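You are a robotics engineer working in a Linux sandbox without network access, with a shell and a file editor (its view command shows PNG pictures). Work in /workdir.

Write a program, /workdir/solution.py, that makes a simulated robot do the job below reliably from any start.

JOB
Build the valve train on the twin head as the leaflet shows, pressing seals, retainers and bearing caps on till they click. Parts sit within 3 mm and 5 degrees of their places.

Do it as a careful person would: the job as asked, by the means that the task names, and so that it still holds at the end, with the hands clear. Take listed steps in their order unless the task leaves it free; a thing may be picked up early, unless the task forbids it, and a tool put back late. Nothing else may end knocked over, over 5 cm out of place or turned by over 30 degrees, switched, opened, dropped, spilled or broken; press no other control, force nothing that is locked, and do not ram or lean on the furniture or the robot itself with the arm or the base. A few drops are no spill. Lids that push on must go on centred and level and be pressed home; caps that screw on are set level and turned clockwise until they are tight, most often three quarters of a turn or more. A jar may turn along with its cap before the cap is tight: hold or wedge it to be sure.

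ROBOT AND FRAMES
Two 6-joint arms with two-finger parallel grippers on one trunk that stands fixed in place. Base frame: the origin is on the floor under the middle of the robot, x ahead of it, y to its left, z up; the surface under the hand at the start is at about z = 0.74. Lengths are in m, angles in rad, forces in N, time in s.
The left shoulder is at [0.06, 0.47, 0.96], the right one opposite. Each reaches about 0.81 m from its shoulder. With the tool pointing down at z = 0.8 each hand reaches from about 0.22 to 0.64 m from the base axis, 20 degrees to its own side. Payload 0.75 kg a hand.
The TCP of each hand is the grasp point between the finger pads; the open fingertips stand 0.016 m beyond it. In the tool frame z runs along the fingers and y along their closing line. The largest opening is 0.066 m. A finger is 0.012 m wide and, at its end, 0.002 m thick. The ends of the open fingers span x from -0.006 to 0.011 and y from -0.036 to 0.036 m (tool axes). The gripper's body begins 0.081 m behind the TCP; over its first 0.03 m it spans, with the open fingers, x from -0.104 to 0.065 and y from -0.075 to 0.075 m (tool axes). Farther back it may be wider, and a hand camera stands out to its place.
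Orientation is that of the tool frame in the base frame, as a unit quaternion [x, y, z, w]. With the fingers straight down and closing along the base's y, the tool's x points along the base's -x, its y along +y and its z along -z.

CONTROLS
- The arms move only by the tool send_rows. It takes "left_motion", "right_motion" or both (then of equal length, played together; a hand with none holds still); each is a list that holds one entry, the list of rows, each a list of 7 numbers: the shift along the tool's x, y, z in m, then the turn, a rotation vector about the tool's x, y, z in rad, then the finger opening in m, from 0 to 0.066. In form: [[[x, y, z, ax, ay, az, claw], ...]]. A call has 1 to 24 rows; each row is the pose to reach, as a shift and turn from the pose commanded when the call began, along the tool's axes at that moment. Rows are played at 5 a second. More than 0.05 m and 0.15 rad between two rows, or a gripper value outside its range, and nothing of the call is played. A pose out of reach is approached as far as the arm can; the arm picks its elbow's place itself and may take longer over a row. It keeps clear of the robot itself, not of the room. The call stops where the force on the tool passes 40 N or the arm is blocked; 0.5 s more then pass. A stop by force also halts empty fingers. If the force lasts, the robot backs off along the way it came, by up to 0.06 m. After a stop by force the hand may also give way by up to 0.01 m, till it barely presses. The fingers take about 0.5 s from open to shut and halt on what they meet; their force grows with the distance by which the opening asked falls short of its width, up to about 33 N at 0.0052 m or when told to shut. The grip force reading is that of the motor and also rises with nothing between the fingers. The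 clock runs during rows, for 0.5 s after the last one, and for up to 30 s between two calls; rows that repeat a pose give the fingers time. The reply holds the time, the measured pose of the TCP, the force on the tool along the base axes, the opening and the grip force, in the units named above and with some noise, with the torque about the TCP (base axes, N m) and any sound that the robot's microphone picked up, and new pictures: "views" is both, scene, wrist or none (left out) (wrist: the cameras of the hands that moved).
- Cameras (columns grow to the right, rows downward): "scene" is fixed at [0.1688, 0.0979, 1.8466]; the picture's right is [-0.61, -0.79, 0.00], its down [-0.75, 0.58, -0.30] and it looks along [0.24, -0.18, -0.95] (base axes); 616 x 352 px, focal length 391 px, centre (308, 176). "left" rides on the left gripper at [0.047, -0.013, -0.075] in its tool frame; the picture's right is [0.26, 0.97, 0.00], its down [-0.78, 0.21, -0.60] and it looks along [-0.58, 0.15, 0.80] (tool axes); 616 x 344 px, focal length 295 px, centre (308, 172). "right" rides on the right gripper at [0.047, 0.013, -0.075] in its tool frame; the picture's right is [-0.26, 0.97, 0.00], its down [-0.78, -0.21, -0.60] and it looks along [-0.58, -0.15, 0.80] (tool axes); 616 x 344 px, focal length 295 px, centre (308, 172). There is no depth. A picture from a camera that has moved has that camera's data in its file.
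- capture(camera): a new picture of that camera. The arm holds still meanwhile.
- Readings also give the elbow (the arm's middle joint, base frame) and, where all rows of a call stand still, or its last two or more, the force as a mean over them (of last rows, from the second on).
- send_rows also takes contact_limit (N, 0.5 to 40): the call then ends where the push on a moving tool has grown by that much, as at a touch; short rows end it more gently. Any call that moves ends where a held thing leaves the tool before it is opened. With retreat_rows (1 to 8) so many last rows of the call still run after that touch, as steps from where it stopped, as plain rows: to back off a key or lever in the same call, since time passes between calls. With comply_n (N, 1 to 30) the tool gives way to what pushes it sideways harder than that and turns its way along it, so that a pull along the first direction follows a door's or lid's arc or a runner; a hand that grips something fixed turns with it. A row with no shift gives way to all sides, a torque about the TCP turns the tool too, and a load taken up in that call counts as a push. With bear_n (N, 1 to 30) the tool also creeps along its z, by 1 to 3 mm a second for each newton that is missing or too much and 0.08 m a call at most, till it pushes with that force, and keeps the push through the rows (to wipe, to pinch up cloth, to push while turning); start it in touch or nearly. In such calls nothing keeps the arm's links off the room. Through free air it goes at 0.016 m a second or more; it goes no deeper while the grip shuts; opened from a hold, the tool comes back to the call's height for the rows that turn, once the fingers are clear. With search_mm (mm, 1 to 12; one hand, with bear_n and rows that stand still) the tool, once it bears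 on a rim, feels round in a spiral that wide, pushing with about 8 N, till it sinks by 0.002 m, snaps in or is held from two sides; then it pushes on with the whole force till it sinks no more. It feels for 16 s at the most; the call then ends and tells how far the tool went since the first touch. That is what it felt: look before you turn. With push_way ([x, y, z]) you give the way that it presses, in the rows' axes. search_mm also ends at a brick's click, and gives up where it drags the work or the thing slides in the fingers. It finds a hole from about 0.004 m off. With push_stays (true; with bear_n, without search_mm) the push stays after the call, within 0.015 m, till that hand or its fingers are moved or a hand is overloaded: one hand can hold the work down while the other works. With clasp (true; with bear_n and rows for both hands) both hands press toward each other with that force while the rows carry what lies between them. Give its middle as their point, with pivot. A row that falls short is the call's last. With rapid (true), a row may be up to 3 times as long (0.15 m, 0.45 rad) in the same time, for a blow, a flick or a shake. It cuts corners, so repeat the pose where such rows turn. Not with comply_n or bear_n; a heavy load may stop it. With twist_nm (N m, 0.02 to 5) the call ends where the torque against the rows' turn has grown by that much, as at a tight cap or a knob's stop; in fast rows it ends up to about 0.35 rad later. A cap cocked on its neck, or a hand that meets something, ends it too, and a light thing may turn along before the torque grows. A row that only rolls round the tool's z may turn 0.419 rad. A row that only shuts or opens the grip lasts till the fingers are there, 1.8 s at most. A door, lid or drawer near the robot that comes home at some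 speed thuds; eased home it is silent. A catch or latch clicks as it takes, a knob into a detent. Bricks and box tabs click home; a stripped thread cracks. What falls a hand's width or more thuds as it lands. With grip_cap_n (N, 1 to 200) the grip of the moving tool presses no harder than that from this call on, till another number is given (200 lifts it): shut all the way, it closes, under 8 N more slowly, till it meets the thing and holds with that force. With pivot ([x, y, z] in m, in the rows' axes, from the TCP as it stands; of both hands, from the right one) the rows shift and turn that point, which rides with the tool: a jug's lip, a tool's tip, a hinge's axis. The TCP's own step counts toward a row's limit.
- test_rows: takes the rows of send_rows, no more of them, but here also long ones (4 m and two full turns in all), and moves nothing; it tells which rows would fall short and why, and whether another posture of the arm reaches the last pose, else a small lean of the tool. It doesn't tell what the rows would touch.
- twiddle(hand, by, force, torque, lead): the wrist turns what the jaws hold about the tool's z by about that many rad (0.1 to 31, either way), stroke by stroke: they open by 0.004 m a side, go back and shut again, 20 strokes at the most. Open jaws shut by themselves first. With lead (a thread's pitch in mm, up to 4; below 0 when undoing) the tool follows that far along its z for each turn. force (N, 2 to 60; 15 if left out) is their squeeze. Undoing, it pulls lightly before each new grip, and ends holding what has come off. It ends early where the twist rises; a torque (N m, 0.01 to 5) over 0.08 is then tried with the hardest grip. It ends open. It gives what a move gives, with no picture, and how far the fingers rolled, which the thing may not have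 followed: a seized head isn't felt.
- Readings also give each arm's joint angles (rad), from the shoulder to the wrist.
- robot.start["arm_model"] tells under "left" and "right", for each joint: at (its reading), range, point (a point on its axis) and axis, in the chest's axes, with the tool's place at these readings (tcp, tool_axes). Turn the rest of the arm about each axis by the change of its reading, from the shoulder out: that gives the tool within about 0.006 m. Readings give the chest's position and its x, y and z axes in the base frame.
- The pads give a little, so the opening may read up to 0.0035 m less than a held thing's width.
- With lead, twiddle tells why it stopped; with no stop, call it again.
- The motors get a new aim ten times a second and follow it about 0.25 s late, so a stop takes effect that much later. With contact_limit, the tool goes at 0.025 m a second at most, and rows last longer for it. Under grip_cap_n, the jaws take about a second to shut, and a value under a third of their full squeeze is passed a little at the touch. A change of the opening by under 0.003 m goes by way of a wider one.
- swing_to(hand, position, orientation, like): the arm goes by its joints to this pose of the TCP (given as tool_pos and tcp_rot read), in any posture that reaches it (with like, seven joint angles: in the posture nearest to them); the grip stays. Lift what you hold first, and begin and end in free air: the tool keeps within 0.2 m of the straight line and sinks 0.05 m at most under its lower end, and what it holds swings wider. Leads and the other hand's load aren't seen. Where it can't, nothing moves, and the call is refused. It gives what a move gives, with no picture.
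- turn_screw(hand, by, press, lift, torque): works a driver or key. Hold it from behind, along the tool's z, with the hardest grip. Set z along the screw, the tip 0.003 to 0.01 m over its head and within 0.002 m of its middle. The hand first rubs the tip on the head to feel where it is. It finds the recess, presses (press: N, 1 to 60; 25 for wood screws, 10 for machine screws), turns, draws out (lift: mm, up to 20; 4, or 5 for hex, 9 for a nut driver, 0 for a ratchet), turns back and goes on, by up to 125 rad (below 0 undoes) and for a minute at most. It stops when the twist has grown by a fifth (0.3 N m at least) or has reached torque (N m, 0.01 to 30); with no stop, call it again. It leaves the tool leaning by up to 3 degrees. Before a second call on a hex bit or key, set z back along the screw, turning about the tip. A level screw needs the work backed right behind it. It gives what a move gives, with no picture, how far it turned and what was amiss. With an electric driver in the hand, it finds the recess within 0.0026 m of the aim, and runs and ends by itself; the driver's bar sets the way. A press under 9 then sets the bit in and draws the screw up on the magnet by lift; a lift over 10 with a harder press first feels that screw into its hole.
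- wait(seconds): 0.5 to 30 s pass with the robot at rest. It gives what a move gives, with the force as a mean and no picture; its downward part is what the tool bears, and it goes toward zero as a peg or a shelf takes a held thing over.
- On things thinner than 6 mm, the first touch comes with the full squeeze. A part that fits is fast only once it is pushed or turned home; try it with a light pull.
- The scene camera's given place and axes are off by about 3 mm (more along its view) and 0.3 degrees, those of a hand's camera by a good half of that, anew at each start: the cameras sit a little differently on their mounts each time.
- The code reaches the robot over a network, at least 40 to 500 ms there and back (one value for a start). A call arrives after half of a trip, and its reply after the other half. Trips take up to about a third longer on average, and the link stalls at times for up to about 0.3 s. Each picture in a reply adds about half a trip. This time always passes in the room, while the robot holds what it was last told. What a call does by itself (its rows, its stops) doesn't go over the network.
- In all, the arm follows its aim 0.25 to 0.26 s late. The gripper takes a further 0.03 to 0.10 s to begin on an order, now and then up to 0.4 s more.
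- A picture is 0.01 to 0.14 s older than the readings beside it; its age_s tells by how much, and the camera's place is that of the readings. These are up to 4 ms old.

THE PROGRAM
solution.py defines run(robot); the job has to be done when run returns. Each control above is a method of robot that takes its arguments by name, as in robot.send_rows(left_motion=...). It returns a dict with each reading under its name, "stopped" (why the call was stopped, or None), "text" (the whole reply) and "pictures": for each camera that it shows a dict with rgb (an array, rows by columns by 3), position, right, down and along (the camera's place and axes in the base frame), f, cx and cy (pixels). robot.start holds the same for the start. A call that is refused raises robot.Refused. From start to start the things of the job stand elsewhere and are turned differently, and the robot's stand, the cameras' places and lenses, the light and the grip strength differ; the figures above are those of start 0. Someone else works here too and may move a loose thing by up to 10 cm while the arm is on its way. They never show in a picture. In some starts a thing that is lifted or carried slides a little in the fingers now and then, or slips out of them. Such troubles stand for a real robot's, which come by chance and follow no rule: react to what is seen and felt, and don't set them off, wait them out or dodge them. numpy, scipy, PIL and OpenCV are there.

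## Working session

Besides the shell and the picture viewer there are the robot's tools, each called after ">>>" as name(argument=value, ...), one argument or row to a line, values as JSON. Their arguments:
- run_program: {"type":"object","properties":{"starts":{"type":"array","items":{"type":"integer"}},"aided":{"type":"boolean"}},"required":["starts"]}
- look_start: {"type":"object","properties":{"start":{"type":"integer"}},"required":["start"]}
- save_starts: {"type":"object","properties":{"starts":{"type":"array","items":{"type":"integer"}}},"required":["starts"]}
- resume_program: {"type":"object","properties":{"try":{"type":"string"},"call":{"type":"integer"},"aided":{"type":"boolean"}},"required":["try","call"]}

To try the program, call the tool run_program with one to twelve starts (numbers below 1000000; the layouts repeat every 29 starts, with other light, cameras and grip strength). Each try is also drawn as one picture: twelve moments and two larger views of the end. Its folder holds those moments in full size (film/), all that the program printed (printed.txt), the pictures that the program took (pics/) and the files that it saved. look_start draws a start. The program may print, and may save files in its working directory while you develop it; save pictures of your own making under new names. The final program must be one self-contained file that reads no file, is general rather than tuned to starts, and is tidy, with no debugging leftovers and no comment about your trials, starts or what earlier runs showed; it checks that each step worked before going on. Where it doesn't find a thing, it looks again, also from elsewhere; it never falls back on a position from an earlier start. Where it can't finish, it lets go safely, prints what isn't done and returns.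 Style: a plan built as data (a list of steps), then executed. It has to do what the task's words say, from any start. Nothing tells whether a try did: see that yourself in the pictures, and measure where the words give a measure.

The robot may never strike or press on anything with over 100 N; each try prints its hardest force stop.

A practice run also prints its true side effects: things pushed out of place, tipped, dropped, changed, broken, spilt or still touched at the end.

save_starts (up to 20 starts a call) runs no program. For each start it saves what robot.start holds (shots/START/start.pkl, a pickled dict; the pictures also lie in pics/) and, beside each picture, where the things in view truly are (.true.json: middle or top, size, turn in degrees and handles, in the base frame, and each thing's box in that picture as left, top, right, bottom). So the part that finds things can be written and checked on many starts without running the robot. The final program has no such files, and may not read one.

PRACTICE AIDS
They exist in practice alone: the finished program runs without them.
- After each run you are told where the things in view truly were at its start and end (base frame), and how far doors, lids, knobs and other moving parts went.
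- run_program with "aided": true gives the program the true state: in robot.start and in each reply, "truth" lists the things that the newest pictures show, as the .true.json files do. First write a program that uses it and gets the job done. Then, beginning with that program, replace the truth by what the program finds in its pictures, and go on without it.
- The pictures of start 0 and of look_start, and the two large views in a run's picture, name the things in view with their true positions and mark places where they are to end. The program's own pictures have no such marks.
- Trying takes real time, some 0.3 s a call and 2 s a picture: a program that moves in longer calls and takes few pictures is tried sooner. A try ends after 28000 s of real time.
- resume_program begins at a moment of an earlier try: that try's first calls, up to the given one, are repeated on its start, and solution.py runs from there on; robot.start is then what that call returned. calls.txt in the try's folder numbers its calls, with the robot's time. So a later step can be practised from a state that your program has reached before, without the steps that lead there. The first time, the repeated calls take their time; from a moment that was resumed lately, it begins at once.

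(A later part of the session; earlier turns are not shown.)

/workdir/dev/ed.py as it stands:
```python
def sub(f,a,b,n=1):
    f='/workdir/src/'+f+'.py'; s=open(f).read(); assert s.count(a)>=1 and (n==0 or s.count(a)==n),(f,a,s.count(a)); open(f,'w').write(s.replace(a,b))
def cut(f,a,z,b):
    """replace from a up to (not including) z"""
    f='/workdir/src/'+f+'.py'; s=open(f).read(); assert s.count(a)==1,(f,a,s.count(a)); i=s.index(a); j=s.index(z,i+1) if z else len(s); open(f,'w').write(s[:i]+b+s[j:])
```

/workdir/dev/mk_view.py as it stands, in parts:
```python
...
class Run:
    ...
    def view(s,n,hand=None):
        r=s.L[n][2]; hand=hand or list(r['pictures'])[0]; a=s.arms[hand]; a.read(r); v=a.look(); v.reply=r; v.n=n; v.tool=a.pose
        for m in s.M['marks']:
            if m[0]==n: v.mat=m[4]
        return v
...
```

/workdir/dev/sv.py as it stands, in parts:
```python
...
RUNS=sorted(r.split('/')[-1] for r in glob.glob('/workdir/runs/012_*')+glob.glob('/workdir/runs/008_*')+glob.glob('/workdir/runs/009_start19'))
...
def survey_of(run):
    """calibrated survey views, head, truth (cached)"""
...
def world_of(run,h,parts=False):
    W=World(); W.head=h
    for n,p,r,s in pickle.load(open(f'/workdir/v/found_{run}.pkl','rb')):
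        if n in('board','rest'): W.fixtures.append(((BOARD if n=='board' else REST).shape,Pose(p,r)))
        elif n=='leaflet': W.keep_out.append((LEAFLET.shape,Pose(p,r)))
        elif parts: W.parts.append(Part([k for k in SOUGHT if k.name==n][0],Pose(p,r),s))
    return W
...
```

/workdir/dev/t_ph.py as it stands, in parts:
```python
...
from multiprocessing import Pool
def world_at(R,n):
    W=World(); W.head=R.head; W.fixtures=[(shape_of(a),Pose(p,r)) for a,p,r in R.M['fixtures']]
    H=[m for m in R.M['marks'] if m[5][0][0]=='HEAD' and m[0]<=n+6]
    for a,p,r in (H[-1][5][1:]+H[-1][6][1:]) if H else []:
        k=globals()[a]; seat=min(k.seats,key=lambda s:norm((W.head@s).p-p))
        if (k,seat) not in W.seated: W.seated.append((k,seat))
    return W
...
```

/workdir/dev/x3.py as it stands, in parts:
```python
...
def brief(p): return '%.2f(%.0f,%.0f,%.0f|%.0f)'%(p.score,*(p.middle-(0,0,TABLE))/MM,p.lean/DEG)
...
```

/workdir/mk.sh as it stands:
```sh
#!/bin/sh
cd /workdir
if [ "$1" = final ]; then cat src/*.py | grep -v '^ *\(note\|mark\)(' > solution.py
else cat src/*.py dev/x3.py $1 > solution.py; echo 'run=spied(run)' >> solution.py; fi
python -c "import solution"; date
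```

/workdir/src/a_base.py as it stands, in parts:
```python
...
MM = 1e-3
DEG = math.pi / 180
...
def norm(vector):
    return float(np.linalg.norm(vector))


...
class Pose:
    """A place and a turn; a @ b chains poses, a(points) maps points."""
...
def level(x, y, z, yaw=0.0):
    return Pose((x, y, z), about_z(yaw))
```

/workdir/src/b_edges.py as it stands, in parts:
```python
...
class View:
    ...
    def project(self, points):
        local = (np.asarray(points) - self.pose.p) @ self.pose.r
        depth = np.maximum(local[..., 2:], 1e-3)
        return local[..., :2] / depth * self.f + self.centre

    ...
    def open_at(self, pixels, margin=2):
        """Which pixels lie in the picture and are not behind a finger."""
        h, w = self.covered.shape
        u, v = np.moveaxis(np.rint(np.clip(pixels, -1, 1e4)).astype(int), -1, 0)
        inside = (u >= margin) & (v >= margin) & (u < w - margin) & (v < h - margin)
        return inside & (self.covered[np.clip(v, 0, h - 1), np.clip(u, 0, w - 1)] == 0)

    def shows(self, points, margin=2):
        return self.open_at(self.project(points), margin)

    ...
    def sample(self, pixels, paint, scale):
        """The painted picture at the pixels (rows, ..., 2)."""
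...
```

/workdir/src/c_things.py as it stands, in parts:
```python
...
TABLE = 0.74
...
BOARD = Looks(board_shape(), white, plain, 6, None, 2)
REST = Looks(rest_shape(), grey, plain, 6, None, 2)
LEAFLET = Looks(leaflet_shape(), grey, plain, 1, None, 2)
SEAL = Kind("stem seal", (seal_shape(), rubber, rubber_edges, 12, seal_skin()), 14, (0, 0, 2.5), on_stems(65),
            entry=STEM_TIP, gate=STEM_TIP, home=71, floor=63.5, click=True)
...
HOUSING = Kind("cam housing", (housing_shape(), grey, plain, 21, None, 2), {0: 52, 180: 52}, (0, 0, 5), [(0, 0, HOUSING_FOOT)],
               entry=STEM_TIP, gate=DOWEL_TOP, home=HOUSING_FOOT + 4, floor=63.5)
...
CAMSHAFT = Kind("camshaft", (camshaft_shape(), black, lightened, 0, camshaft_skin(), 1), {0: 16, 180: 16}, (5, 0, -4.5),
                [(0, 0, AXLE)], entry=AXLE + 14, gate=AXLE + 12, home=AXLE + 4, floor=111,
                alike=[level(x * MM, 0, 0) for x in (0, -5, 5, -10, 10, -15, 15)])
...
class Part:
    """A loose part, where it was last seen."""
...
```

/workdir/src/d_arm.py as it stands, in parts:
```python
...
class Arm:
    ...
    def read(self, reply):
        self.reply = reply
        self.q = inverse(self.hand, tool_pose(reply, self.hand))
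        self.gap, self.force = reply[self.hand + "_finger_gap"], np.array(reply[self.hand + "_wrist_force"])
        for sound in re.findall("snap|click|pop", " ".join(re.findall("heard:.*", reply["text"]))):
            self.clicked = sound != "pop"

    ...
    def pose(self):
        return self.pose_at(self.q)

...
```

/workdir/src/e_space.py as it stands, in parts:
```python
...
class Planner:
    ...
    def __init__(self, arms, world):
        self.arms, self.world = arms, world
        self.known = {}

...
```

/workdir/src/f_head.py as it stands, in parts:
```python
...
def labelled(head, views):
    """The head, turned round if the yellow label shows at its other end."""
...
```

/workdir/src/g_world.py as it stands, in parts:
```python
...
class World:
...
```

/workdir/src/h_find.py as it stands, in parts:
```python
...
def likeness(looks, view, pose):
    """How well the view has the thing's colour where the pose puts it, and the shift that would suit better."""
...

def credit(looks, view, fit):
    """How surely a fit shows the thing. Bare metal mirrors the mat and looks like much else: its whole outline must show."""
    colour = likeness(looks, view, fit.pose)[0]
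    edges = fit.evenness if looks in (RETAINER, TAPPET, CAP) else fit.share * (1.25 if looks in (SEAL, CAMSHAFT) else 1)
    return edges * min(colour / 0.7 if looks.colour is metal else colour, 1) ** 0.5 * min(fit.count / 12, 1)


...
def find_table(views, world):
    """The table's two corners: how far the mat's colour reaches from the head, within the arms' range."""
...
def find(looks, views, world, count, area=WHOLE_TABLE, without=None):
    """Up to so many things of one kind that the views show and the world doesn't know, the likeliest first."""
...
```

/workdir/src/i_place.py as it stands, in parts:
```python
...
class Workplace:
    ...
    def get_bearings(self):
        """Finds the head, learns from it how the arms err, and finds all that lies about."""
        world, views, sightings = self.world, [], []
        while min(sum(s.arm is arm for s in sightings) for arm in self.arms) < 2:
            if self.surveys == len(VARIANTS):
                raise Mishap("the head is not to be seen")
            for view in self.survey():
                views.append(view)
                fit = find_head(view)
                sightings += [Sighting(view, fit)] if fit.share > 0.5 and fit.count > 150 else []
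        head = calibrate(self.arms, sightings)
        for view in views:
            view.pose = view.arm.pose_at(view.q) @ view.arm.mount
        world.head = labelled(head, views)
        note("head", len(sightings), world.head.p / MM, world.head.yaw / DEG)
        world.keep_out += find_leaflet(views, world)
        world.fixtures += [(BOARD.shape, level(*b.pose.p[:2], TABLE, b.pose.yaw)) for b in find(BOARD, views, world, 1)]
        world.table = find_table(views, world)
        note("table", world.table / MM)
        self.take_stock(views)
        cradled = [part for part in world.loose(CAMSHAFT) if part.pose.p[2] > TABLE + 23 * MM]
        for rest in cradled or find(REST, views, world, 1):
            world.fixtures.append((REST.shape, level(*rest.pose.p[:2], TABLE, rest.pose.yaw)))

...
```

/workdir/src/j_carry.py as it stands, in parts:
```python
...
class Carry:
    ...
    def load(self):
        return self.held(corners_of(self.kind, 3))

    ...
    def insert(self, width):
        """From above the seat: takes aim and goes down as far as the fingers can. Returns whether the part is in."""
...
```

```bash
cd /workdir && export OMP_NUM_THREADS=1 && cat > /tmp/t.py <<'E'
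exec(open('/workdir/dev/sv.py').read())
from multiprocessing import Pool
def one(run):
    V,h,T,A=survey_of(run); W=World(); W.head=labelled(h,V); cam=None
    for n,p,r,s in pickle.load(open(f'v/found_{run}.pkl','rb')):
        if n=='board': W.fixtures.append((BOARD.shape,Pose(p,r)))
        if n=='leaflet': W.keep_out.append((LEAFLET.shape,Pose(p,r)))
        if n=='cam housing': W.parts.append(Part(HOUSING,Pose(p,r)))
        if n=='camshaft': cam=Part(CAMSHAFT,Pose(p,r),s)
    tb=find_table(V,W)
    pts=level(*cam.pose.p[:2],TABLE,cam.pose.yaw)(np.array([(x,y,6) for x in range(-80,81,8) for y in (-17,17)])*MM)
    sh=np.array([v.shows(pts)*(norm(v.pose.p-cam.pose.p)<.4) for v in V]); b=(sh*[v.sample(v.project(pts),bare_mat,0) for v in V]).sum()/sh.sum()
    return f'{run} cam {brief(cam)} bare {b:.2f} '+' '.join(brief(p)+'y%.0f'%(p.pose.yaw/DEG) for p in find(REST,V,W,1,tb+np.outer((1,-1),(.02,.02))))
with Pool(2) as P:
    for o in P.imap(one,RUNS): print(o)
E
python /tmp/t.py
```

```text
008_start0 cam 0.58(446,-358,31|1) bare 0.01 0.89(453,-333,15|0)y78
008_start11 cam 0.41(565,-425,18|4) bare 0.93 0.75(446,-350,15|1)y90
008_start19 cam 0.56(437,-446,31|0) bare 0.00 0.82(440,-461,15|0)y101
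008_start23 cam 0.25(533,-383,30|1) bare 0.98 0.83(445,-355,15|0)y89
009_start19 cam 0.54(437,-444,31|0) bare 0.00 0.81(441,-459,15|0)y101
012_start1 cam 0.61(393,-395,32|1) bare 0.00 0.78(399,-413,15|0)y105
012_start13 cam 0.32(471,-283,30|0) bare 0.00 0.60(501,-228,15|0)y64
012_start17 cam 0.39(590,-406,26|4) bare 0.74 0.93(390,-302,14|0)y90
012_start18 cam 0.41(541,-186,16|3) bare 0.92 0.91(394,-251,14|1)y90
012_start20 cam 0.44(398,-271,32|0) bare 0.03 0.63(400,-275,15|0)y115
012_start21 cam 0.50(388,-376,34|0) bare 0.02 0.78(392,-369,15|1)y77
012_start22 cam 0.30(340,-256,20|2) bare 0.68 0.96(392,-400,15|0)y90
012_start28 cam 0.58(438,-386,31|1) bare 0.00 0.80(440,-399,16|0)y95
012_start3 cam 0.64(440,-374,32|1) bare 0.00 0.81(442,-376,14|0)y112
012_start4 cam 0.37(572,-277,18|3) bare 0.78 0.95(407,-391,14|0)y91
012_start6 cam 0.32(524,-87,16|3) bare 0.89 0.92(387,-300,16|0)y89
012_start9 cam 0.54(481,-386,31|2) bare 0.01 0.83(488,-369,16|0)y73
```

```bash
cd /workdir && export OMP_NUM_THREADS=1 && cat > /tmp/e4.py <<'E'
import sys; sys.path.insert(0,'/workdir/dev')
from ed import *
sub('h_find','''def credit(looks, view, fit):''','''def suits_ground(view, pose):
    """Whether a camshaft's height goes with what shows beside it: the bare mat, or the rest that holds it up."""
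    beside = np.array(list(itertools.product(range(-80, 81, 8), (-17, 17), (6,)))) * MM
    pixels = view.project(level(*pose.p[:2], TABLE, pose.yaw)(beside))
    bare = view.sample(pixels, bare_mat, 0)[view.open_at(pixels)]
    return (bare.sum() > 0.3 * len(bare)) == (pose.p[2] < TABLE + 23 * MM)


def credit(looks, view, fit):''')
sub('h_find','''    colour = likeness(looks, view, fit.pose)[0]
''','''    colour = likeness(looks, view, fit.pose)[0] * (0.4 if looks is CAMSHAFT and not suits_ground(view, fit.pose) else 1)
''')
sub('i_place','''find(REST, views, world, 1):''','''find(REST, views, world, 1, world.table + np.outer((1, -1), (0.02, 0.02))):''')
E
python /tmp/e4.py; cat > dev/sc.py <<'E'
import glob,re,sys,numpy as np,collections
D=collections.defaultdict(list)
for f in sorted(sum([glob.glob(f'/workdir/runs/{a}_*/notes.txt') for a in sys.argv[1:]],[])):
    kind=None; first=False
    for l in open(f):
        if '== ' in l: kind=re.search('== (.*?) (left|right)',l).group(1); first=True
        elif ' spot ' in l and first: D[kind,'hover'].append(float(re.search(r'-> ([\d.]+)',l).group(1))); first=False
        for w in ('mouth','hold','head','confirm'):
            m=re.search(r'\] '+w+r' ([\d.]+) ',l)
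            if m and kind: D[kind,w].append(float(m.group(1)))
for k in dict.fromkeys(k for k,_ in D):
    print(f'{k:16}',' | '.join(f"{w} {' '.join('%.2f'%x for x in np.r_[np.sort(D[k,w])[:3],np.median(D[k,w])]).replace('0.','.')}" for w in ('hover','mouth','hold','head','confirm') if D.get((k,w))))
E
python dev/sc.py 017
```

```text
stem seal        hover .00 .01 .51 .83 | mouth .49 .49 .51 .76 | hold .60 .63 .63 .71 | head .60 .63 .65 .73
valve spring     hover .55 .56 .57 .78 | mouth .11 .44 .45 .51 | hold .38 .41 .42 .48 | head .63 .64 .65 .71 | confirm .46 .49 .50 .54
spring retainer  hover .55 .65 .66 .75 | mouth .67 .73 .75 .89 | hold .65 .74 .76 .85 | head .68 .70 .70 .78
cam housing      hover .72 .74 .75 .77 | mouth .60 .60 .63 .66 | hold .54 .54 .55 .59 | head .59 .61 .62 .74 | confirm .75 .76 .76 .76
tappet           hover .30 .54 .56 .79 | mouth .06 .61 .63 .79 | hold .57 .70 .72 .88 | head .53 .56 .57 .69 | confirm .66 .71 .72 .90
camshaft         hover .38 .44 .45 .47 | mouth .45 .55 .55 .61 | hold .50 .52 .63 .66 | head .62 .64 .68 .72 | confirm .56 .57 .63 .63
bearing cap      hover .60 .72 .76 .82 | mouth .73 .74 .75 .84 | hold .64 .66 .67 .72 | head .60 .60 .62 .67
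```

```bash
cd /workdir && export OMP_NUM_THREADS=1 && cat > /tmp/e5.py <<'E'
import sys; sys.path.insert(0,'/workdir/dev')
from ed import *
sub('h_find','''fit.share * (1.25 if looks in (SEAL, CAMSHAFT) else 1)''','''fit.share * {SEAL: 1.25, CAMSHAFT: 1.6}.get(looks, 1)''')
sub('e_space','''        self.known = {}''','''        self.known = {}''')
E
python /tmp/e5.py; sed -i 's/^def world_of(run,h,parts=False):\n    W=World(); W.head=h/&/; s/    W=World(); W.head=h$/    W=World(); W.head=h; W.table=np.array([[h.p[0]-.225,max(-.6,h.p[1]-.65)],[.695,min(.595,h.p[1]+.65)]])/' dev/sv.py; sed -i 's/^def world_at(R,n):/def world_at(R,n):/' dev/t_ph.py; ./mk.sh; time python dev/t_plan.py 2>&1 | tail -20 | cut -c1-200
```

```text
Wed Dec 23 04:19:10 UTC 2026
start0: | seal r4:0 r13:1 l20:1 l13:3 | spri l13:0 l20:1 l32:5 >l13:1 r4:0 | reta r4:1 r13:1 l13:2 r20:3 | hous r13:1 | tapp r4:1 l13:2 l20:3 l32:6 | cams r13:1 | cap r4:0 >r20:1 l13:0 [20s]
start11: | seal r4:1 l13:3 >l148:26 >l-43:5 r20:1 >l49:5 r20:1 | spri r4:0 l13:0 l20:1 l32:5 | reta r13:1 l13:2 l20:3 l32:5 | hous r4:1 | tapp l13:2 l20:2 >l40:3 r4:1 l32:7 | cams r13:1 | cap r4:0 >r4
start19: | seal r4:1 l13:1 r13:1 r20:4 | spri r4:0 l13:1 l26:3 l32:5 | reta r4:1 l20:1 l26:4 | hous r4:1 | tapp r13:2 r4:2 l20:3 l26:4 | cams r4:0 | cap r4:0 r13:1 [16s]
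start23: | seal *iner0.56(602,-9,5|0)Cr48:3 r4:1 r4:1 l13:3 l20:4 | spri l13:0 l26:2 >l-42:3 r4:0 >l51:3 r4:0 | reta r4:1 r13:1 l26:3 l32:5 | hous r13:1 | tapp r4:1 l20:3 r32:6 >l40:3 r4:1 | cams r13:
start19: | seal r4:1 l13:1 r13:1 r20:4 | spri r4:0 l13:1 l26:3 l32:5 | reta r4:1 l13:1 l26:4 r13:3 | hous r4:1 | tapp r13:2 r4:2 l20:3 l26:4 | cams r4:0 | cap r4:0 r13:1 [14s]
start1: | seal r13:1 r4:1 r4:1 l4:1 | spri r4:0 l13:0 l20:1 l26:3 | reta r4:1 l13:1 l20:1 l26:3 | hous r4:1 | tapp l13:2 l20:2 l26:4 >l-12:2 r4:1 | cams r4:0 | cap r4:0 r26:3 [11s]
start13: | seal >Cr13:4 l4:1 r4:0 l13:1 l20:1 | spri r4:0 l4:0 l13:1 >l-47:4 r13:0 | reta l13:1 r4:1 l4:2 l20:3 | hous r20:2 | tapp l4:1 l13:2 l20:2 l32:6 | cams r20:1 | cap >r26:2 r4:0 >Cr40:3 l4:0 [
start17: | seal l13:1 l20:1 l26:3 >l140:23 >l48:3 l4:0 | spri l4:0 l4:0 l20:1 l13:1 | reta l4:1 r4:1 l20:2 l13:2 | hous r13:1 | tapp l4:2 r4:1 l13:2 l4:1 | cams r13:1 | cap r13:0 l4:0 [17s]
start18: | seal l4:2 l13:3 l4:3 >l-102:21 >l-43:3 l4:1 | spri l4:0 l4:0 l13:1 l32:5 | reta l13:1 l4:1 l4:2 l13:2 | hous r20:2 | tapp l4:1 l4:1 l4:2 l20:3 | cams r26:3 | cap r4:1 >r26:4 l4:0 [17s]
start20: | seal l4:1 l13:1 l13:1 >l140:23 >l-43:3 r4:1 | spri l4:0 r4:0 l4:0 l13:1 | reta l4:1 r13:1 l13:2 l4:2 | hous >r32:7 r13:0 | tapp l4:1 l4:2 l13:2 l26:3 | cams r13:1 | cap r4:0 >r20:1 l4:0 [23
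start21: | seal l4:3 l4:3 >l50:4 l13:1 >l93:23 >l55:7 l26:3 | spri l4:0 l13:0 l13:0 r13:1 | reta l13:1 r4:1 l4:2 >l48:3 l13:1 | hous >Cr-12:3 r4:0 | tapp l13:2 l4:1 r4:1 l20:3 | cams r4:0 | cap r4:1 r
start22: | seal r4:1 l13:1 l26:3 >l4:3 r4:1 | spri r4:0 l13:2 r26:2 l26:2 | reta r13:1 r4:1 r13:1 l32:5 | hous r4:1 | tapp l26:3 l20:2 >l-12:2 r4:1 >l4:2 r4:1 | cams r4:0 | cap r4:0 r13:0 [21s]
start28: | seal *ppet0.74(573,-22,12|1)Cr20:2 l13:1 r13:1 l20:1 >l4:3 r4:0 | spri r4:0 l13:0 l20:1 >l46:2 r4:0 | reta l13:2 l20:1 r20:4 >l140:23 >l-43:3 r20:1 | hous r13:1 | tapp r4:1 l13:2 r32:6 >l32
start3: | seal r4:1 r13:1 l13:1 l20:1 | spri l13:0 l20:1 l32:5 >l40:4 r4:0 | reta r4:1 r4:1 l20:1 l13:2 | hous r13:1 | tapp l13:2 l20:3 l32:6 >l13:2 r4:1 | cams r13:1 | cap r4:0 >r-25:2 l13:0 [21s]
start4: | seal l20:2 l13:3 >l4:3 r4:0 >l4:2 r4:0 | spri r20:1 l13:0 l20:2 l32:5 | reta r4:1 l13:2 l26:4 >l-12:1 r4:1 | hous r4:1 | tapp r4:1 r4:1 l13:2 l26:4 | cams r4:0 | cap r4:0 r20:4 [20s]
start6: | seal r13:1 l13:1 l13:2 l4:3 | spri l4:0 l4:0 r32:5 >l52:5 r4:0 | reta l4:1 l13:1 r4:1 l4:1 | hous r13:1 | tapp l4:1 l4:1 l13:2 l26:3 | cams >r40:2 r13:1 | cap r4:0 >r4:1 l4:0 [16s]
start9: | seal r4:0 l20:4 >l4:3 r4:0 >l4:3 r4:1 | spri r4:0 l26:2 l32:5 >l50:3 r4:0 | reta r4:1 r13:1 l26:3 l32:5 | hous r4:1 | tapp l26:4 l32:7 >r32:3 r4:1 >l4:2 r4:1 | cams r4:0 | cap r4:1 r26:3 [19
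real	2m57.797s
user	5m35.867s
sys	0m0.224s
```

>>> run_program(
  starts=[11,30,32,33,34,35,36,37,39,41,43,44],
  aided=true,
)

```text
start 11: the program ran to its end; ended at 1298 s after 695 calls; force stops 0; side effects: none; picture: runs/018_start11/film.png
truly, at the start (base frame, m): blue valve spring middle [0.535, 0.164, 0.764], turned 33.0 degrees; bucket tappet middle [0.474, 0.381, 0.756], turned -136.0 degrees; blue valve spring middle [0.399, 0.427, 0.758], turned 22.0 degrees; bucket tappet middle [0.392, 0.187, 0.758], turned -8.0 degrees; blue valve spring middle [0.626, 0.241, 0.758], turned -148.0 degrees; bucket tappet middle [0.592, 0.05, 0.752], turned -68.0 degrees; blue valve spring middle [0.375, -0.041, 0.758], turned 119.0 degrees; bucket tappet middle [0.643, 0.324, 0.752], turned -105.0 degrees; cam housing middle [0.339, -0.311, 0.764], turned -70.0 degrees; camshaft middle [0.566, -0.428, 0.756], turned 73.0 degrees; stem seal middle [0.534, 0.357, 0.752], turned 61.0 degrees; spring retainer middle [0.622, 0.12, 0.745], turned -160.0 degrees; stem seal middle [0.333, 0.389, 0.747], turned -7.0 degrees; spring retainer middle [0.333, 0.076, 0.745], turned -168.0 degrees; stem seal middle [0.577, 0.092, 0.746], turned 17.0 degrees; spring retainer middle [0.344, 0.293, 0.751], turned 44.0 degrees
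truly, at the end (base frame, m): bucket tappet middle [0.475, -0.071, 0.838], turned 61.0 degrees; bucket tappet middle [0.475, -0.113, 0.838], turned -97.0 degrees; bucket tappet middle [0.475, -0.029, 0.838], turned -135.0 degrees; cam housing middle [0.475, -0.05, 0.846], turned -90.0 degrees; camshaft middle [0.475, -0.055, 0.863], turned -90.0 degrees; bearing cap middle [0.475, -0.148, 0.872], turned 90.0 degrees; bearing cap middle [0.475, 0.048, 0.872], turned 90.0 degrees; camshaft rest middle [0.445, -0.35, 0.755], turned -90.0 degrees; kitting board middle [0.445, 0.25, 0.743], turned -90.0 degrees
stem seal: it has shifted too far in the fingers
stem seal: the fingers met something on their way down
Done: press the four stem seals on, green side up, till they click
valve spring: it is not where it was seen
Done: set the four valve springs over the stems
Done: press the four spring retainers on till they click
Done: set the cam housing on its dowels
Done: put the four tappets in, closed side up
Done: lay the camshaft in, its sprocket at the label's end
Done: press the two bearing caps on till they click

start 30: the program ran to its end; ended at 876 s after 500 calls; force stops 0; side effects: none; picture: runs/018_start30/film.png
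truly, at the start (base frame, m): blue valve spring middle [0.555, 0.429, 0.758], turned -88.0 degrees; bucket tappet middle [0.536, 0.215, 0.757], turned -177.0 degrees; blue valve spring middle [0.274, 0.064, 0.758], turned 29.0 degrees; bucket tappet middle [0.586, 0.139, 0.752], turned 108.0 degrees; blue valve spring middle [0.357, 0.166, 0.764], turned 171.0 degrees; bucket tappet middle [0.279, 0.429, 0.752], turned 13.0 degrees; blue valve spring middle [0.358, 0.351, 0.764], turned 94.0 degrees; bucket tappet middle [0.429, 0.286, 0.758], turned -65.0 degrees; cam housing middle [0.273, -0.357, 0.764], turned -96.0 degrees; camshaft middle [0.392, -0.387, 0.77], turned -74.0 degrees; spring retainer middle [0.653, 0.263, 0.745], turned 46.0 degrees; spring retainer middle [0.281, -0.002, 0.745], turned -85.0 degrees; stem seal middle [0.248, -0.12, 0.746], turned 19.0 degrees; spring retainer middle [0.495, 0.319, 0.751], turned -160.0 degrees; spring retainer middle [0.579, 0.249, 0.745], turned 158.0 degrees; bearing cap middle [0.543, -0.185, 0.749], turned -175.0 degrees
truly, at the end (base frame, m): bucket tappet middle [0.425, -0.071, 0.838], turned 135.0 degrees; bucket tappet middle [0.425, -0.029, 0.838], turned 93.0 degrees; bucket tappet middle [0.424, -0.113, 0.838], turned -48.0 degrees; bucket tappet middle [0.425, 0.013, 0.838], turned -112.0 degrees; cam housing middle [0.425, -0.05, 0.846], turned 90.0 degrees; camshaft middle [0.425, -0.055, 0.863], turned -90.0 degrees; bearing cap middle [0.425, -0.148, 0.872], turned -90.0 degrees; camshaft rest middle [0.386, -0.384, 0.755], turned -74.0 degrees; kitting board middle [0.395, 0.25, 0.743], turned -90.0 degrees
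Done: press the four stem seals on, green side up, till they click
valve spring: it has gone from between the fingers
Done: set the four valve springs over the stems
Done: press the four spring retainers on till they click
Done: set the cam housing on its dowels
Done: put the four tappets in, closed side up
camshaft: it is not home in its seat
Done: lay the camshaft in, its sprocket at the label's end
Done: press the two bearing caps on till they click

start 32: the program ran to its end; ended at 1190 s after 612 calls; force stops 0; side effects: none; picture: runs/018_start32/film.png
truly, at the start (base frame, m): blue valve spring middle [0.473, 0.223, 0.764], turned 143.0 degrees; bucket tappet middle [0.434, 0.165, 0.758], turned -93.0 degrees; blue valve spring middle [0.584, 0.009, 0.758], turned 168.0 degrees; bucket tappet middle [0.293, 0.198, 0.755], turned 121.0 degrees; blue valve spring middle [0.599, 0.457, 0.758], turned 43.0 degrees; bucket tappet middle [0.378, 0.325, 0.758], turned -32.0 degrees; blue valve spring middle [0.492, 0.454, 0.758], turned -86.0 degrees; bucket tappet middle [0.667, 0.156, 0.752], turned 102.0 degrees; cam housing middle [0.33, -0.31, 0.764], turned -89.0 degrees; camshaft middle [0.438, -0.376, 0.77], turned -68.0 degrees; spring retainer middle [0.354, 0.0, 0.745], turned 146.0 degrees; stem seal middle [0.548, 0.383, 0.746], turned -108.0 degrees; spring retainer middle [0.364, -0.072, 0.745], turned 133.0 degrees; stem seal middle [0.675, 0.362, 0.746], turned 41.0 degrees; spring retainer middle [0.668, 0.249, 0.745], turned -171.0 degrees; spring retainer middle [0.368, 0.258, 0.751], turned -5.0 degrees
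truly, at the end (base frame, m): bucket tappet middle [0.475, -0.07, 0.838], turned -133.0 degrees; bucket tappet middle [0.475, -0.029, 0.838], turned -151.0 degrees; bucket tappet middle [0.475, -0.113, 0.838], turned 173.0 degrees; cam housing middle [0.475, -0.05, 0.846], turned -90.0 degrees; camshaft middle [0.475, -0.055, 0.863], turned -90.0 degrees; bearing cap middle [0.475, 0.048, 0.872], turned -91.0 degrees; bearing cap middle [0.475, -0.148, 0.872], turned 90.0 degrees; camshaft rest middle [0.432, -0.372, 0.755], turned -68.0 degrees; kitting board middle [0.441, 0.241, 0.743], turned -93.0 degrees
Done: press the four stem seals on, green side up, till they click
Done: set the four valve springs over the stems
Done: press the four spring retainers on till they click
Done: set the cam housing on its dowels
tappet: it has slipped out of the fingers
tappet: it has slipped out of the fingers
tappet: the fingers did not close on it
tappet: it is not where it was seen
Done: put the four tappets in, closed side up
Done: lay the camshaft in, its sprocket at the label's end
Done: press the two bearing caps on till they click

start 33: the program ran to its end; ended at 1026 s after 543 calls; force stops 4, the hardest at 48 N; side effects: none; picture: runs/018_start33/film.png
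truly, at the start (base frame, m): blue valve spring middle [0.494, 0.413, 0.758], turned 32.0 degrees; bucket tappet middle [0.343, 0.331, 0.755], turned 93.0 degrees; blue valve spring middle [0.299, 0.282, 0.764], turned -50.0 degrees; bucket tappet middle [0.328, 0.026, 0.752], turned 169.0 degrees; blue valve spring middle [0.546, -0.071, 0.758], turned -9.0 degrees; bucket tappet middle [0.305, -0.079, 0.752], turned 107.0 degrees; blue valve spring middle [0.622, 0.126, 0.758], turned 28.0 degrees; bucket tappet middle [0.513, 0.069, 0.756], turned 58.0 degrees; cam housing middle [0.272, -0.434, 0.764], turned -90.0 degrees; camshaft middle [0.564, -0.291, 0.756], turned 91.0 degrees; stem seal middle [0.466, 0.162, 0.752], turned -166.0 degrees; spring retainer middle [0.427, 0.152, 0.751], turned 62.0 degrees; stem seal middle [0.516, 0.27, 0.752], turned -103.0 degrees; spring retainer middle [0.26, 0.175, 0.751], turned 30.0 degrees; stem seal middle [0.516, 0.174, 0.752], turned -96.0 degrees; spring retainer middle [0.254, -0.154, 0.745], turned -178.0 degrees
truly, at the end (base frame, m): bucket tappet middle [0.425, -0.037, 0.838], turned -88.0 degrees; bucket tappet middle [0.425, -0.163, 0.838], turned -176.0 degrees; bucket tappet middle [0.425, -0.121, 0.839], turned 92.0 degrees; bucket tappet middle [0.425, -0.079, 0.839], turned 71.0 degrees; cam housing middle [0.425, -0.1, 0.846], turned 90.0 degrees; camshaft middle [0.424, -0.104, 0.864], turned -90.0 degrees; bearing cap middle [0.425, -0.002, 0.872], turned 90.0 degrees; bearing cap middle [0.425, -0.198, 0.873], turned -90.0 degrees; camshaft rest middle [0.395, -0.4, 0.755], turned -90.0 degrees; kitting board middle [0.385, 0.195, 0.743], turned -89.0 degrees
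Done: press the four stem seals on, green side up, till they click
Done: set the four valve springs over the stems
Done: press the four spring retainers on till they click
Done: set the cam housing on its dowels
Done: put the four tappets in, closed side up
Done: lay the camshaft in, its sprocket at the label's end
bearing cap: the arm was stopped on its way
bearing cap: the arm was stopped on its way
bearing cap: the arm was stopped on its way
Done: press the two bearing caps on till they click

start 34: the program ran to its end; ended at 1059 s after 550 calls; force stops 0; side effects: none; picture: runs/018_start34/film.png
truly, at the start (base frame, m): blue valve spring middle [0.312, 0.27, 0.764], turned 42.0 degrees; bucket tappet middle [0.397, 0.166, 0.758], turned 4.0 degrees; blue valve spring middle [0.582, 0.014, 0.758], turned -9.0 degrees; bucket tappet middle [0.506, 0.004, 0.752], turned -53.0 degrees; blue valve spring middle [0.559, -0.131, 0.758], turned 117.0 degrees; bucket tappet middle [0.481, 0.131, 0.758], turned -153.0 degrees; blue valve spring middle [0.228, 0.149, 0.758], turned 169.0 degrees; bucket tappet middle [0.315, 0.004, 0.752], turned 162.0 degrees; cam housing middle [0.276, -0.408, 0.764], turned 74.0 degrees; camshaft middle [0.385, -0.429, 0.77], turned -87.0 degrees; stem seal middle [0.64, 0.232, 0.746], turned -47.0 degrees; spring retainer middle [0.385, 0.247, 0.751], turned -25.0 degrees; stem seal middle [0.547, -0.069, 0.746], turned -41.0 degrees; spring retainer middle [0.34, 0.069, 0.749], turned -107.0 degrees; stem seal middle [0.314, -0.159, 0.746], turned -14.0 degrees; spring retainer middle [0.253, 0.012, 0.745], turned 34.0 degrees
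truly, at the end (base frame, m): bucket tappet middle [0.425, -0.079, 0.838], turned -116.0 degrees; bucket tappet middle [0.425, -0.163, 0.838], turned -8.0 degrees; blue valve spring middle [0.425, -0.163, 0.82], turned 154.0 degrees; bucket tappet middle [0.425, -0.037, 0.838], turned 163.0 degrees; bucket tappet middle [0.424, -0.121, 0.838], turned 159.0 degrees; cam housing middle [0.425, -0.1, 0.846], turned -90.0 degrees; camshaft middle [0.425, -0.105, 0.863], turned -90.0 degrees; stem seal middle [0.425, -0.163, 0.812], turned -30.0 degrees; bearing cap middle [0.425, -0.002, 0.872], turned -89.0 degrees; bearing cap middle [0.425, -0.198, 0.872], turned 90.0 degrees; camshaft rest middle [0.38, -0.425, 0.755], turned -87.0 degrees; kitting board middle [0.395, 0.2, 0.743], turned -90.0 degrees
Done: press the four stem seals on, green side up, till they click
valve spring: it is not where it was seen
valve spring: it has shifted too far in the fingers
valve spring: the fingers met something on their way down
Done: set the four valve springs over the stems
Done: press the four spring retainers on till they click
Done: set the cam housing on its dowels
Done: put the four tappets in, closed side up
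Done: lay the camshaft in, its sprocket at the label's end
Done: press the two bearing caps on till they click

start 35: the program ran to its end; ended at 1135 s after 585 calls; force stops 8, the hardest at 40 N; side effects: none; picture: runs/018_start35/film.png
truly, at the start (base frame, m): blue valve spring middle [0.237, 0.231, 0.752], turned -95.0 degrees; bucket tappet middle [0.422, 0.436, 0.755], turned -14.0 degrees; blue valve spring middle [0.35, 0.21, 0.764], turned -84.0 degrees; bucket tappet middle [0.537, 0.087, 0.752], turned -173.0 degrees; blue valve spring middle [0.622, -0.063, 0.758], turned 75.0 degrees; bucket tappet middle [0.617, 0.098, 0.752], turned 9.0 degrees; blue valve spring middle [0.329, 0.515, 0.758], turned 70.0 degrees; bucket tappet middle [0.583, 0.246, 0.752], turned -30.0 degrees; cam housing middle [0.293, -0.338, 0.764], turned 113.0 degrees; camshaft middle [0.531, -0.087, 0.756], turned 87.0 degrees; stem seal middle [0.243, 0.312, 0.746], turned 5.0 degrees; spring retainer middle [0.561, 0.419, 0.745], turned 34.0 degrees; stem seal middle [0.507, 0.304, 0.752], turned -145.0 degrees; spring retainer middle [0.419, 0.242, 0.751], turned 126.0 degrees; stem seal middle [0.552, 0.133, 0.746], turned -179.0 degrees; spring retainer middle [0.652, 0.472, 0.745], turned -18.0 degrees
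truly, at the end (base frame, m): bucket tappet middle [0.425, -0.021, 0.838], turned -138.0 degrees; bucket tappet middle [0.425, 0.022, 0.838], turned 157.0 degrees; bucket tappet middle [0.426, -0.063, 0.839], turned -23.0 degrees; bucket tappet middle [0.425, 0.063, 0.838], turned -75.0 degrees; cam housing middle [0.425, 0.0, 0.846], turned -90.0 degrees; camshaft middle [0.512, -0.102, 0.756], turned 87.0 degrees; bearing cap middle [0.543, -0.386, 0.749], turned -70.0 degrees; bearing cap middle [0.636, -0.328, 0.749], turned -89.0 degrees; camshaft rest middle [0.395, -0.3, 0.755], turned -90.0 degrees; kitting board middle [0.395, 0.3, 0.743], turned -90.0 degrees
Done: press the four stem seals on, green side up, till they click
Done: set the four valve springs over the stems
Done: press the four spring retainers on till they click
Done: set the cam housing on its dowels
Done: put the four tappets in, closed side up
camshaft: it is not where it was seen
camshaft: the arm was stopped on its way
camshaft: the arm was stopped on its way
camshaft: it is not where it was seen
camshaft: the fingers did not close on it
camshaft: it is not where it was seen
camshaft: the arm was stopped on its way
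Giving up: 1 of 1 seats for a camshaft are still empty
Not done: lay the camshaft in, its sprocket at the label's end
Not done: press the two bearing caps on till they click

start 36: the program ran to its end; ended at 985 s after 524 calls; force stops 0; side effects: none; picture: runs/018_start36/film.png
truly, at the start (base frame, m): blue valve spring middle [0.505, 0.269, 0.764], turned 124.0 degrees; bucket tappet middle [0.341, 0.388, 0.755], turned 155.0 degrees; blue valve spring middle [0.418, 0.327, 0.764], turned 76.0 degrees; bucket tappet middle [0.648, 0.282, 0.752], turned -14.0 degrees; blue valve spring middle [0.305, -0.085, 0.758], turned -49.0 degrees; bucket tappet middle [0.252, 0.141, 0.756], turned 103.0 degrees; blue valve spring middle [0.218, -0.136, 0.758], turned -1.0 degrees; bucket tappet middle [0.464, 0.334, 0.758], turned 12.0 degrees; cam housing middle [0.319, -0.404, 0.764], turned -87.0 degrees; camshaft middle [0.455, -0.359, 0.77], turned -102.0 degrees; spring retainer middle [0.584, 0.141, 0.745], turned -70.0 degrees; stem seal middle [0.439, 0.414, 0.746], turned -160.0 degrees; spring retainer middle [0.555, 0.085, 0.745], turned -98.0 degrees; spring retainer middle [0.581, -0.096, 0.745], turned 135.0 degrees; bearing cap middle [0.303, -0.192, 0.749], turned 75.0 degrees; bearing cap middle [0.574, -0.402, 0.749], turned -148.0 degrees
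truly, at the end (base frame, m): bucket tappet middle [0.425, -0.071, 0.838], turned 4.0 degrees; bucket tappet middle [0.425, -0.029, 0.838], turned -41.0 degrees; bucket tappet middle [0.426, -0.113, 0.838], turned -151.0 degrees; bucket tappet middle [0.425, 0.013, 0.839], turned -33.0 degrees; cam housing middle [0.425, -0.05, 0.846], turned 90.0 degrees; camshaft middle [0.425, -0.056, 0.863], turned -90.0 degrees; bearing cap middle [0.425, -0.148, 0.872], turned 90.0 degrees; bearing cap middle [0.425, 0.048, 0.872], turned -90.0 degrees; camshaft rest middle [0.453, -0.354, 0.755], turned -102.0 degrees; kitting board middle [0.395, 0.25, 0.743], turned -90.0 degrees
stem seal: it has gone from between the fingers
Done: press the four stem seals on, green side up, till they click
Done: set the four valve springs over the stems
Done: press the four spring retainers on till they click
Done: set the cam housing on its dowels
tappet: it has slipped out of the fingers
Done: put the four tappets in, closed side up
Done: lay the camshaft in, its sprocket at the label's end
Done: press the two bearing caps on till they click

start 37: the program ran to its end; ended at 903 s after 500 calls; force stops 0; side effects: none; picture: runs/018_start37/film.png
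truly, at the start (base frame, m): blue valve spring middle [0.584, 0.161, 0.758], turned -67.0 degrees; bucket tappet middle [0.494, 0.274, 0.758], turned -145.0 degrees; blue valve spring middle [0.501, 0.066, 0.758], turned 7.0 degrees; bucket tappet middle [0.338, 0.264, 0.758], turned 46.0 degrees; blue valve spring middle [0.466, 0.53, 0.758], turned 10.0 degrees; bucket tappet middle [0.245, 0.308, 0.752], turned 93.0 degrees; blue valve spring middle [0.323, 0.007, 0.758], turned 168.0 degrees; bucket tappet middle [0.529, 0.513, 0.752], turned 161.0 degrees; cam housing middle [0.265, -0.373, 0.764], turned -88.0 degrees; camshaft middle [0.403, -0.278, 0.77], turned -99.0 degrees; stem seal middle [0.269, 0.471, 0.746], turned 81.0 degrees; spring retainer middle [0.245, 0.087, 0.745], turned 73.0 degrees; stem seal middle [0.407, 0.354, 0.752], turned -1.0 degrees; spring retainer middle [0.592, 0.283, 0.745], turned 24.0 degrees; stem seal middle [0.4, 0.495, 0.746], turned 25.0 degrees; spring retainer middle [0.243, -0.013, 0.745], turned -90.0 degrees
truly, at the end (base frame, m): bucket tappet middle [0.425, -0.021, 0.838], turned -177.0 degrees; bucket tappet middle [0.425, -0.063, 0.839], turned 166.0 degrees; bucket tappet middle [0.425, 0.021, 0.838], turned 99.0 degrees; cam housing middle [0.425, 0.0, 0.846], turned 90.0 degrees; camshaft middle [0.425, -0.006, 0.863], turned -90.0 degrees; bearing cap middle [0.425, -0.098, 0.872], turned -90.0 degrees; bearing cap middle [0.425, 0.098, 0.872], turned 90.0 degrees; kitting board middle [0.395, 0.3, 0.743], turned -90.0 degrees; camshaft rest middle [0.4, -0.273, 0.755], turned -99.0 degrees
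Done: press the four stem seals on, green side up, till they click
Done: set the four valve springs over the stems
Done: press the four spring retainers on till they click
Done: set the cam housing on its dowels
Done: put the four tappets in, closed side up
Done: lay the camshaft in, its sprocket at the label's end
Done: press the two bearing caps on till they click

start 39: the program ran to its end; ended at 2019 s after 913 calls; force stops 0; side effects: none; picture: runs/018_start39/film.png
truly, at the start (base frame, m): blue valve spring middle [0.461, 0.228, 0.764], turned -179.0 degrees; bucket tappet middle [0.638, 0.135, 0.752], turned 106.0 degrees; blue valve spring middle [0.3, 0.037, 0.758], turned 66.0 degrees; bucket tappet middle [0.493, 0.066, 0.756], turned -16.0 degrees; blue valve spring middle [0.629, 0.3, 0.758], turned 34.0 degrees; bucket tappet middle [0.314, 0.401, 0.752], turned 21.0 degrees; blue valve spring middle [0.37, -0.054, 0.758], turned -67.0 degrees; bucket tappet middle [0.573, -0.049, 0.752], turned -61.0 degrees; cam housing middle [0.333, -0.315, 0.764], turned -73.0 degrees; camshaft middle [0.448, -0.382, 0.77], turned -93.0 degrees; stem seal middle [0.274, 0.087, 0.746], turned 144.0 degrees; spring retainer middle [0.712, 0.382, 0.745], turned -89.0 degrees; stem seal middle [0.376, 0.2, 0.752], turned 31.0 degrees; spring retainer middle [0.579, 0.098, 0.751], turned -91.0 degrees; stem seal middle [0.635, 0.03, 0.746], turned -46.0 degrees; spring retainer middle [0.499, 0.404, 0.745], turned 111.0 degrees
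truly, at the end (base frame, m): bucket tappet middle [0.475, -0.163, 0.838], turned 105.0 degrees; blue valve spring middle [0.475, -0.163, 0.82], turned -88.0 degrees; bucket tappet middle [0.475, -0.121, 0.838], turned 179.0 degrees; cam housing middle [0.475, -0.1, 0.846], turned -90.0 degrees; camshaft middle [0.475, -0.106, 0.863], turned -90.0 degrees; stem seal middle [0.475, -0.163, 0.812], turned -47.0 degrees; bearing cap middle [0.475, -0.002, 0.872], turned 90.0 degrees; bearing cap middle [0.475, -0.198, 0.872], turned -89.0 degrees; camshaft rest middle [0.445, -0.378, 0.755], turned -93.0 degrees; kitting board middle [0.445, 0.2, 0.743], turned -90.0 degrees
Done: press the four stem seals on, green side up, till they click
valve spring: it is not where it was seen
Done: set the four valve springs over the stems
Done: press the four spring retainers on till they click
Done: set the cam housing on its dowels
tappet: it has slipped out of the fingers
tappet: it does not go into its seat
tappet: it does not go into its seat
tappet: it does not go into its seat
tappet: it does not go into its seat
tappet: it does not go into its seat
tappet: it does not go into its seat
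tappet: it does not go into its seat
tappet: it has slipped out of the fingers
Done: put the four tappets in, closed side up
Done: lay the camshaft in, its sprocket at the label's end
Done: press the two bearing caps on till they click

start 41: the program ran to its end; ended at 1123 s after 653 calls; force stops 0; side effects: none; picture: runs/018_start41/film.png
truly, at the start (base frame, m): blue valve spring middle [0.399, 0.129, 0.764], turned 98.0 degrees; bucket tappet middle [0.633, 0.049, 0.752], turned -167.0 degrees; blue valve spring middle [0.699, 0.139, 0.758], turned 0.0 degrees; bucket tappet middle [0.606, 0.272, 0.752], turned -36.0 degrees; blue valve spring middle [0.578, -0.126, 0.758], turned -93.0 degrees; bucket tappet middle [0.465, 0.327, 0.752], turned -127.0 degrees; blue valve spring middle [0.582, -0.175, 0.758], turned -44.0 degrees; bucket tappet middle [0.553, 0.017, 0.752], turned -82.0 degrees; cam housing middle [0.358, -0.312, 0.764], turned -86.0 degrees; camshaft middle [0.442, -0.43, 0.77], turned -90.0 degrees; spring retainer middle [0.292, 0.183, 0.751], turned 49.0 degrees; spring retainer middle [0.295, 0.249, 0.751], turned -47.0 degrees; spring retainer middle [0.434, 0.218, 0.751], turned -46.0 degrees; spring retainer middle [0.595, 0.371, 0.745], turned -160.0 degrees; bearing cap middle [0.618, -0.587, 0.749], turned 108.0 degrees; bearing cap middle [0.615, -0.321, 0.749], turned -173.0 degrees
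truly, at the end (base frame, m): blue valve spring middle [0.475, -0.087, 0.82], turned 98.0 degrees; bucket tappet middle [0.475, -0.172, 0.838], turned 132.0 degrees; bucket tappet middle [0.475, -0.129, 0.838], turned -90.0 degrees; bucket tappet middle [0.476, -0.087, 0.838], turned -140.0 degrees; blue valve spring middle [0.475, -0.213, 0.82], turned -45.0 degrees; bucket tappet middle [0.475, -0.213, 0.838], turned -95.0 degrees; cam housing middle [0.475, -0.15, 0.846], turned -90.0 degrees; camshaft middle [0.475, -0.155, 0.863], turned -90.0 degrees; stem seal middle [0.475, -0.213, 0.812], turned 67.0 degrees; spring retainer middle [0.475, -0.213, 0.841], turned -104.0 degrees; bearing cap middle [0.475, -0.248, 0.872], turned -90.0 degrees; bearing cap middle [0.475, -0.052, 0.872], turned -89.0 degrees; camshaft rest middle [0.439, -0.425, 0.755], turned -90.0 degrees; kitting board middle [0.42, 0.176, 0.743], turned -89.0 degrees
Done: press the four stem seals on, green side up, till they click
Done: set the four valve springs over the stems
Done: press the four spring retainers on till they click
cam housing: it has slipped out of the fingers
cam housing: it has slipped out of the fingers
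Done: set the cam housing on its dowels
Done: put the four tappets in, closed side up
Done: lay the camshaft in, its sprocket at the label's end
Done: press the two bearing caps on till they click

start 43: the program ran to its end; ended at 1143 s after 584 calls; force stops 4, the hardest at 40 N; side effects: none; picture: runs/018_start43/film.png
truly, at the start (base frame, m): blue valve spring middle [0.41, 0.344, 0.764], turned 139.0 degrees; bucket tappet middle [0.587, 0.173, 0.752], turned -131.0 degrees; blue valve spring middle [0.233, 0.384, 0.758], turned -18.0 degrees; bucket tappet middle [0.298, 0.534, 0.752], turned 41.0 degrees; blue valve spring middle [0.294, 0.114, 0.758], turned 164.0 degrees; bucket tappet middle [0.323, 0.318, 0.758], turned -175.0 degrees; blue valve spring middle [0.462, 0.305, 0.764], turned 92.0 degrees; bucket tappet middle [0.597, 0.258, 0.752], turned -88.0 degrees; cam housing middle [0.295, -0.309, 0.764], turned -102.0 degrees; camshaft middle [0.575, -0.268, 0.756], turned -3.0 degrees; spring retainer middle [0.624, 0.356, 0.745], turned -60.0 degrees; stem seal middle [0.473, 0.455, 0.746], turned 122.0 degrees; spring retainer middle [0.243, 0.18, 0.745], turned 156.0 degrees; stem seal middle [0.536, 0.315, 0.752], turned -35.0 degrees; spring retainer middle [0.286, -0.077, 0.745], turned 16.0 degrees; spring retainer middle [0.276, -0.014, 0.745], turned 147.0 degrees
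truly, at the end (base frame, m): bucket tappet middle [0.425, -0.063, 0.838], turned -160.0 degrees; bucket tappet middle [0.425, -0.021, 0.838], turned -124.0 degrees; bucket tappet middle [0.425, 0.021, 0.838], turned -119.0 degrees; cam housing middle [0.425, 0.0, 0.846], turned 90.0 degrees; camshaft middle [0.425, -0.006, 0.863], turned -90.0 degrees; bearing cap middle [0.425, 0.098, 0.872], turned -90.0 degrees; bearing cap middle [0.425, -0.098, 0.872], turned -89.0 degrees; camshaft rest middle [0.395, -0.3, 0.755], turned -90.0 degrees; kitting board middle [0.41, 0.298, 0.743], turned -91.0 degrees
Done: press the four stem seals on, green side up, till they click
Done: set the four valve springs over the stems
Done: press the four spring retainers on till they click
Done: set the cam housing on its dowels
Done: put the four tappets in, closed side up
camshaft: it is not where it was seen
camshaft: it is not where it was seen
camshaft: the fingers did not close on it
camshaft: the fingers did not close on it
camshaft: it is not where it was seen
camshaft: the arm was stopped on its way
Done: lay the camshaft in, its sprocket at the label's end
bearing cap: it is not where it was seen
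Done: press the two bearing caps on till they click

start 44: the program ran to its end; ended at 791 s after 408 calls; force stops 0; side effects: none; picture: runs/018_start44/film.png
truly, at the start (base frame, m): blue valve spring middle [0.365, 0.116, 0.758], turned -102.0 degrees; bucket tappet middle [0.585, 0.43, 0.755], turned -44.0 degrees; blue valve spring middle [0.593, 0.118, 0.758], turned 152.0 degrees; bucket tappet middle [0.285, 0.141, 0.752], turned 131.0 degrees; blue valve spring middle [0.316, 0.384, 0.764], turned 91.0 degrees; bucket tappet middle [0.496, 0.492, 0.752], turned -86.0 degrees; blue valve spring middle [0.588, -0.091, 0.758], turned -144.0 degrees; bucket tappet middle [0.357, -0.039, 0.752], turned -105.0 degrees; cam housing middle [0.358, -0.351, 0.764], turned -96.0 degrees; camshaft middle [0.516, -0.291, 0.756], turned -94.0 degrees; stem seal middle [0.567, 0.29, 0.752], turned 49.0 degrees; spring retainer middle [0.53, 0.219, 0.751], turned 20.0 degrees; spring retainer middle [0.32, 0.296, 0.751], turned -108.0 degrees; stem seal middle [0.527, 0.259, 0.752], turned 175.0 degrees; spring retainer middle [0.505, 0.167, 0.748], turned -107.0 degrees; stem seal middle [0.371, 0.035, 0.746], turned -107.0 degrees
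truly, at the end (base frame, m): blue valve spring middle [0.475, 0.063, 0.82], turned -102.0 degrees; blue valve spring middle [0.475, -0.022, 0.82], turned 138.0 degrees; bucket tappet middle [0.285, 0.141, 0.752], turned 131.0 degrees; blue valve spring middle [0.475, 0.021, 0.82], turned 165.0 degrees; bucket tappet middle [0.496, 0.492, 0.752], turned -86.0 degrees; blue valve spring middle [0.475, -0.063, 0.82], turned -146.0 degrees; bucket tappet middle [0.37, -0.111, 0.752], turned -107.0 degrees; cam housing middle [0.358, -0.351, 0.764], turned -96.0 degrees; camshaft middle [0.516, -0.291, 0.756], turned -94.0 degrees; stem seal middle [0.475, 0.021, 0.812], turned 19.0 degrees; spring retainer middle [0.475, 0.021, 0.841], turned 4.0 degrees; spring retainer middle [0.475, 0.063, 0.841], turned -123.0 degrees; stem seal middle [0.475, 0.063, 0.812], turned 158.0 degrees; spring retainer middle [0.475, -0.021, 0.841], turned -71.0 degrees; spring retainer middle [0.641, 0.001, 0.745], turned 90.0 degrees; bearing cap middle [0.583, -0.239, 0.749], turned -36.0 degrees
Done: press the four stem seals on, green side up, till they click
Done: set the four valve springs over the stems
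spring retainer: it has slipped out of the fingers
spring retainer: it is not where it was seen
spring retainer: the fingers did not close on it
Giving up: 1 of 4 seats for a spring retainer are still empty
Not done: press the four spring retainers on till they click
Not done: set the cam housing on its dowels
Not done: put the four tappets in, closed side up
Not done: lay the camshaft in, its sprocket at the label's end
Not done: press the two bearing caps on till they click
```

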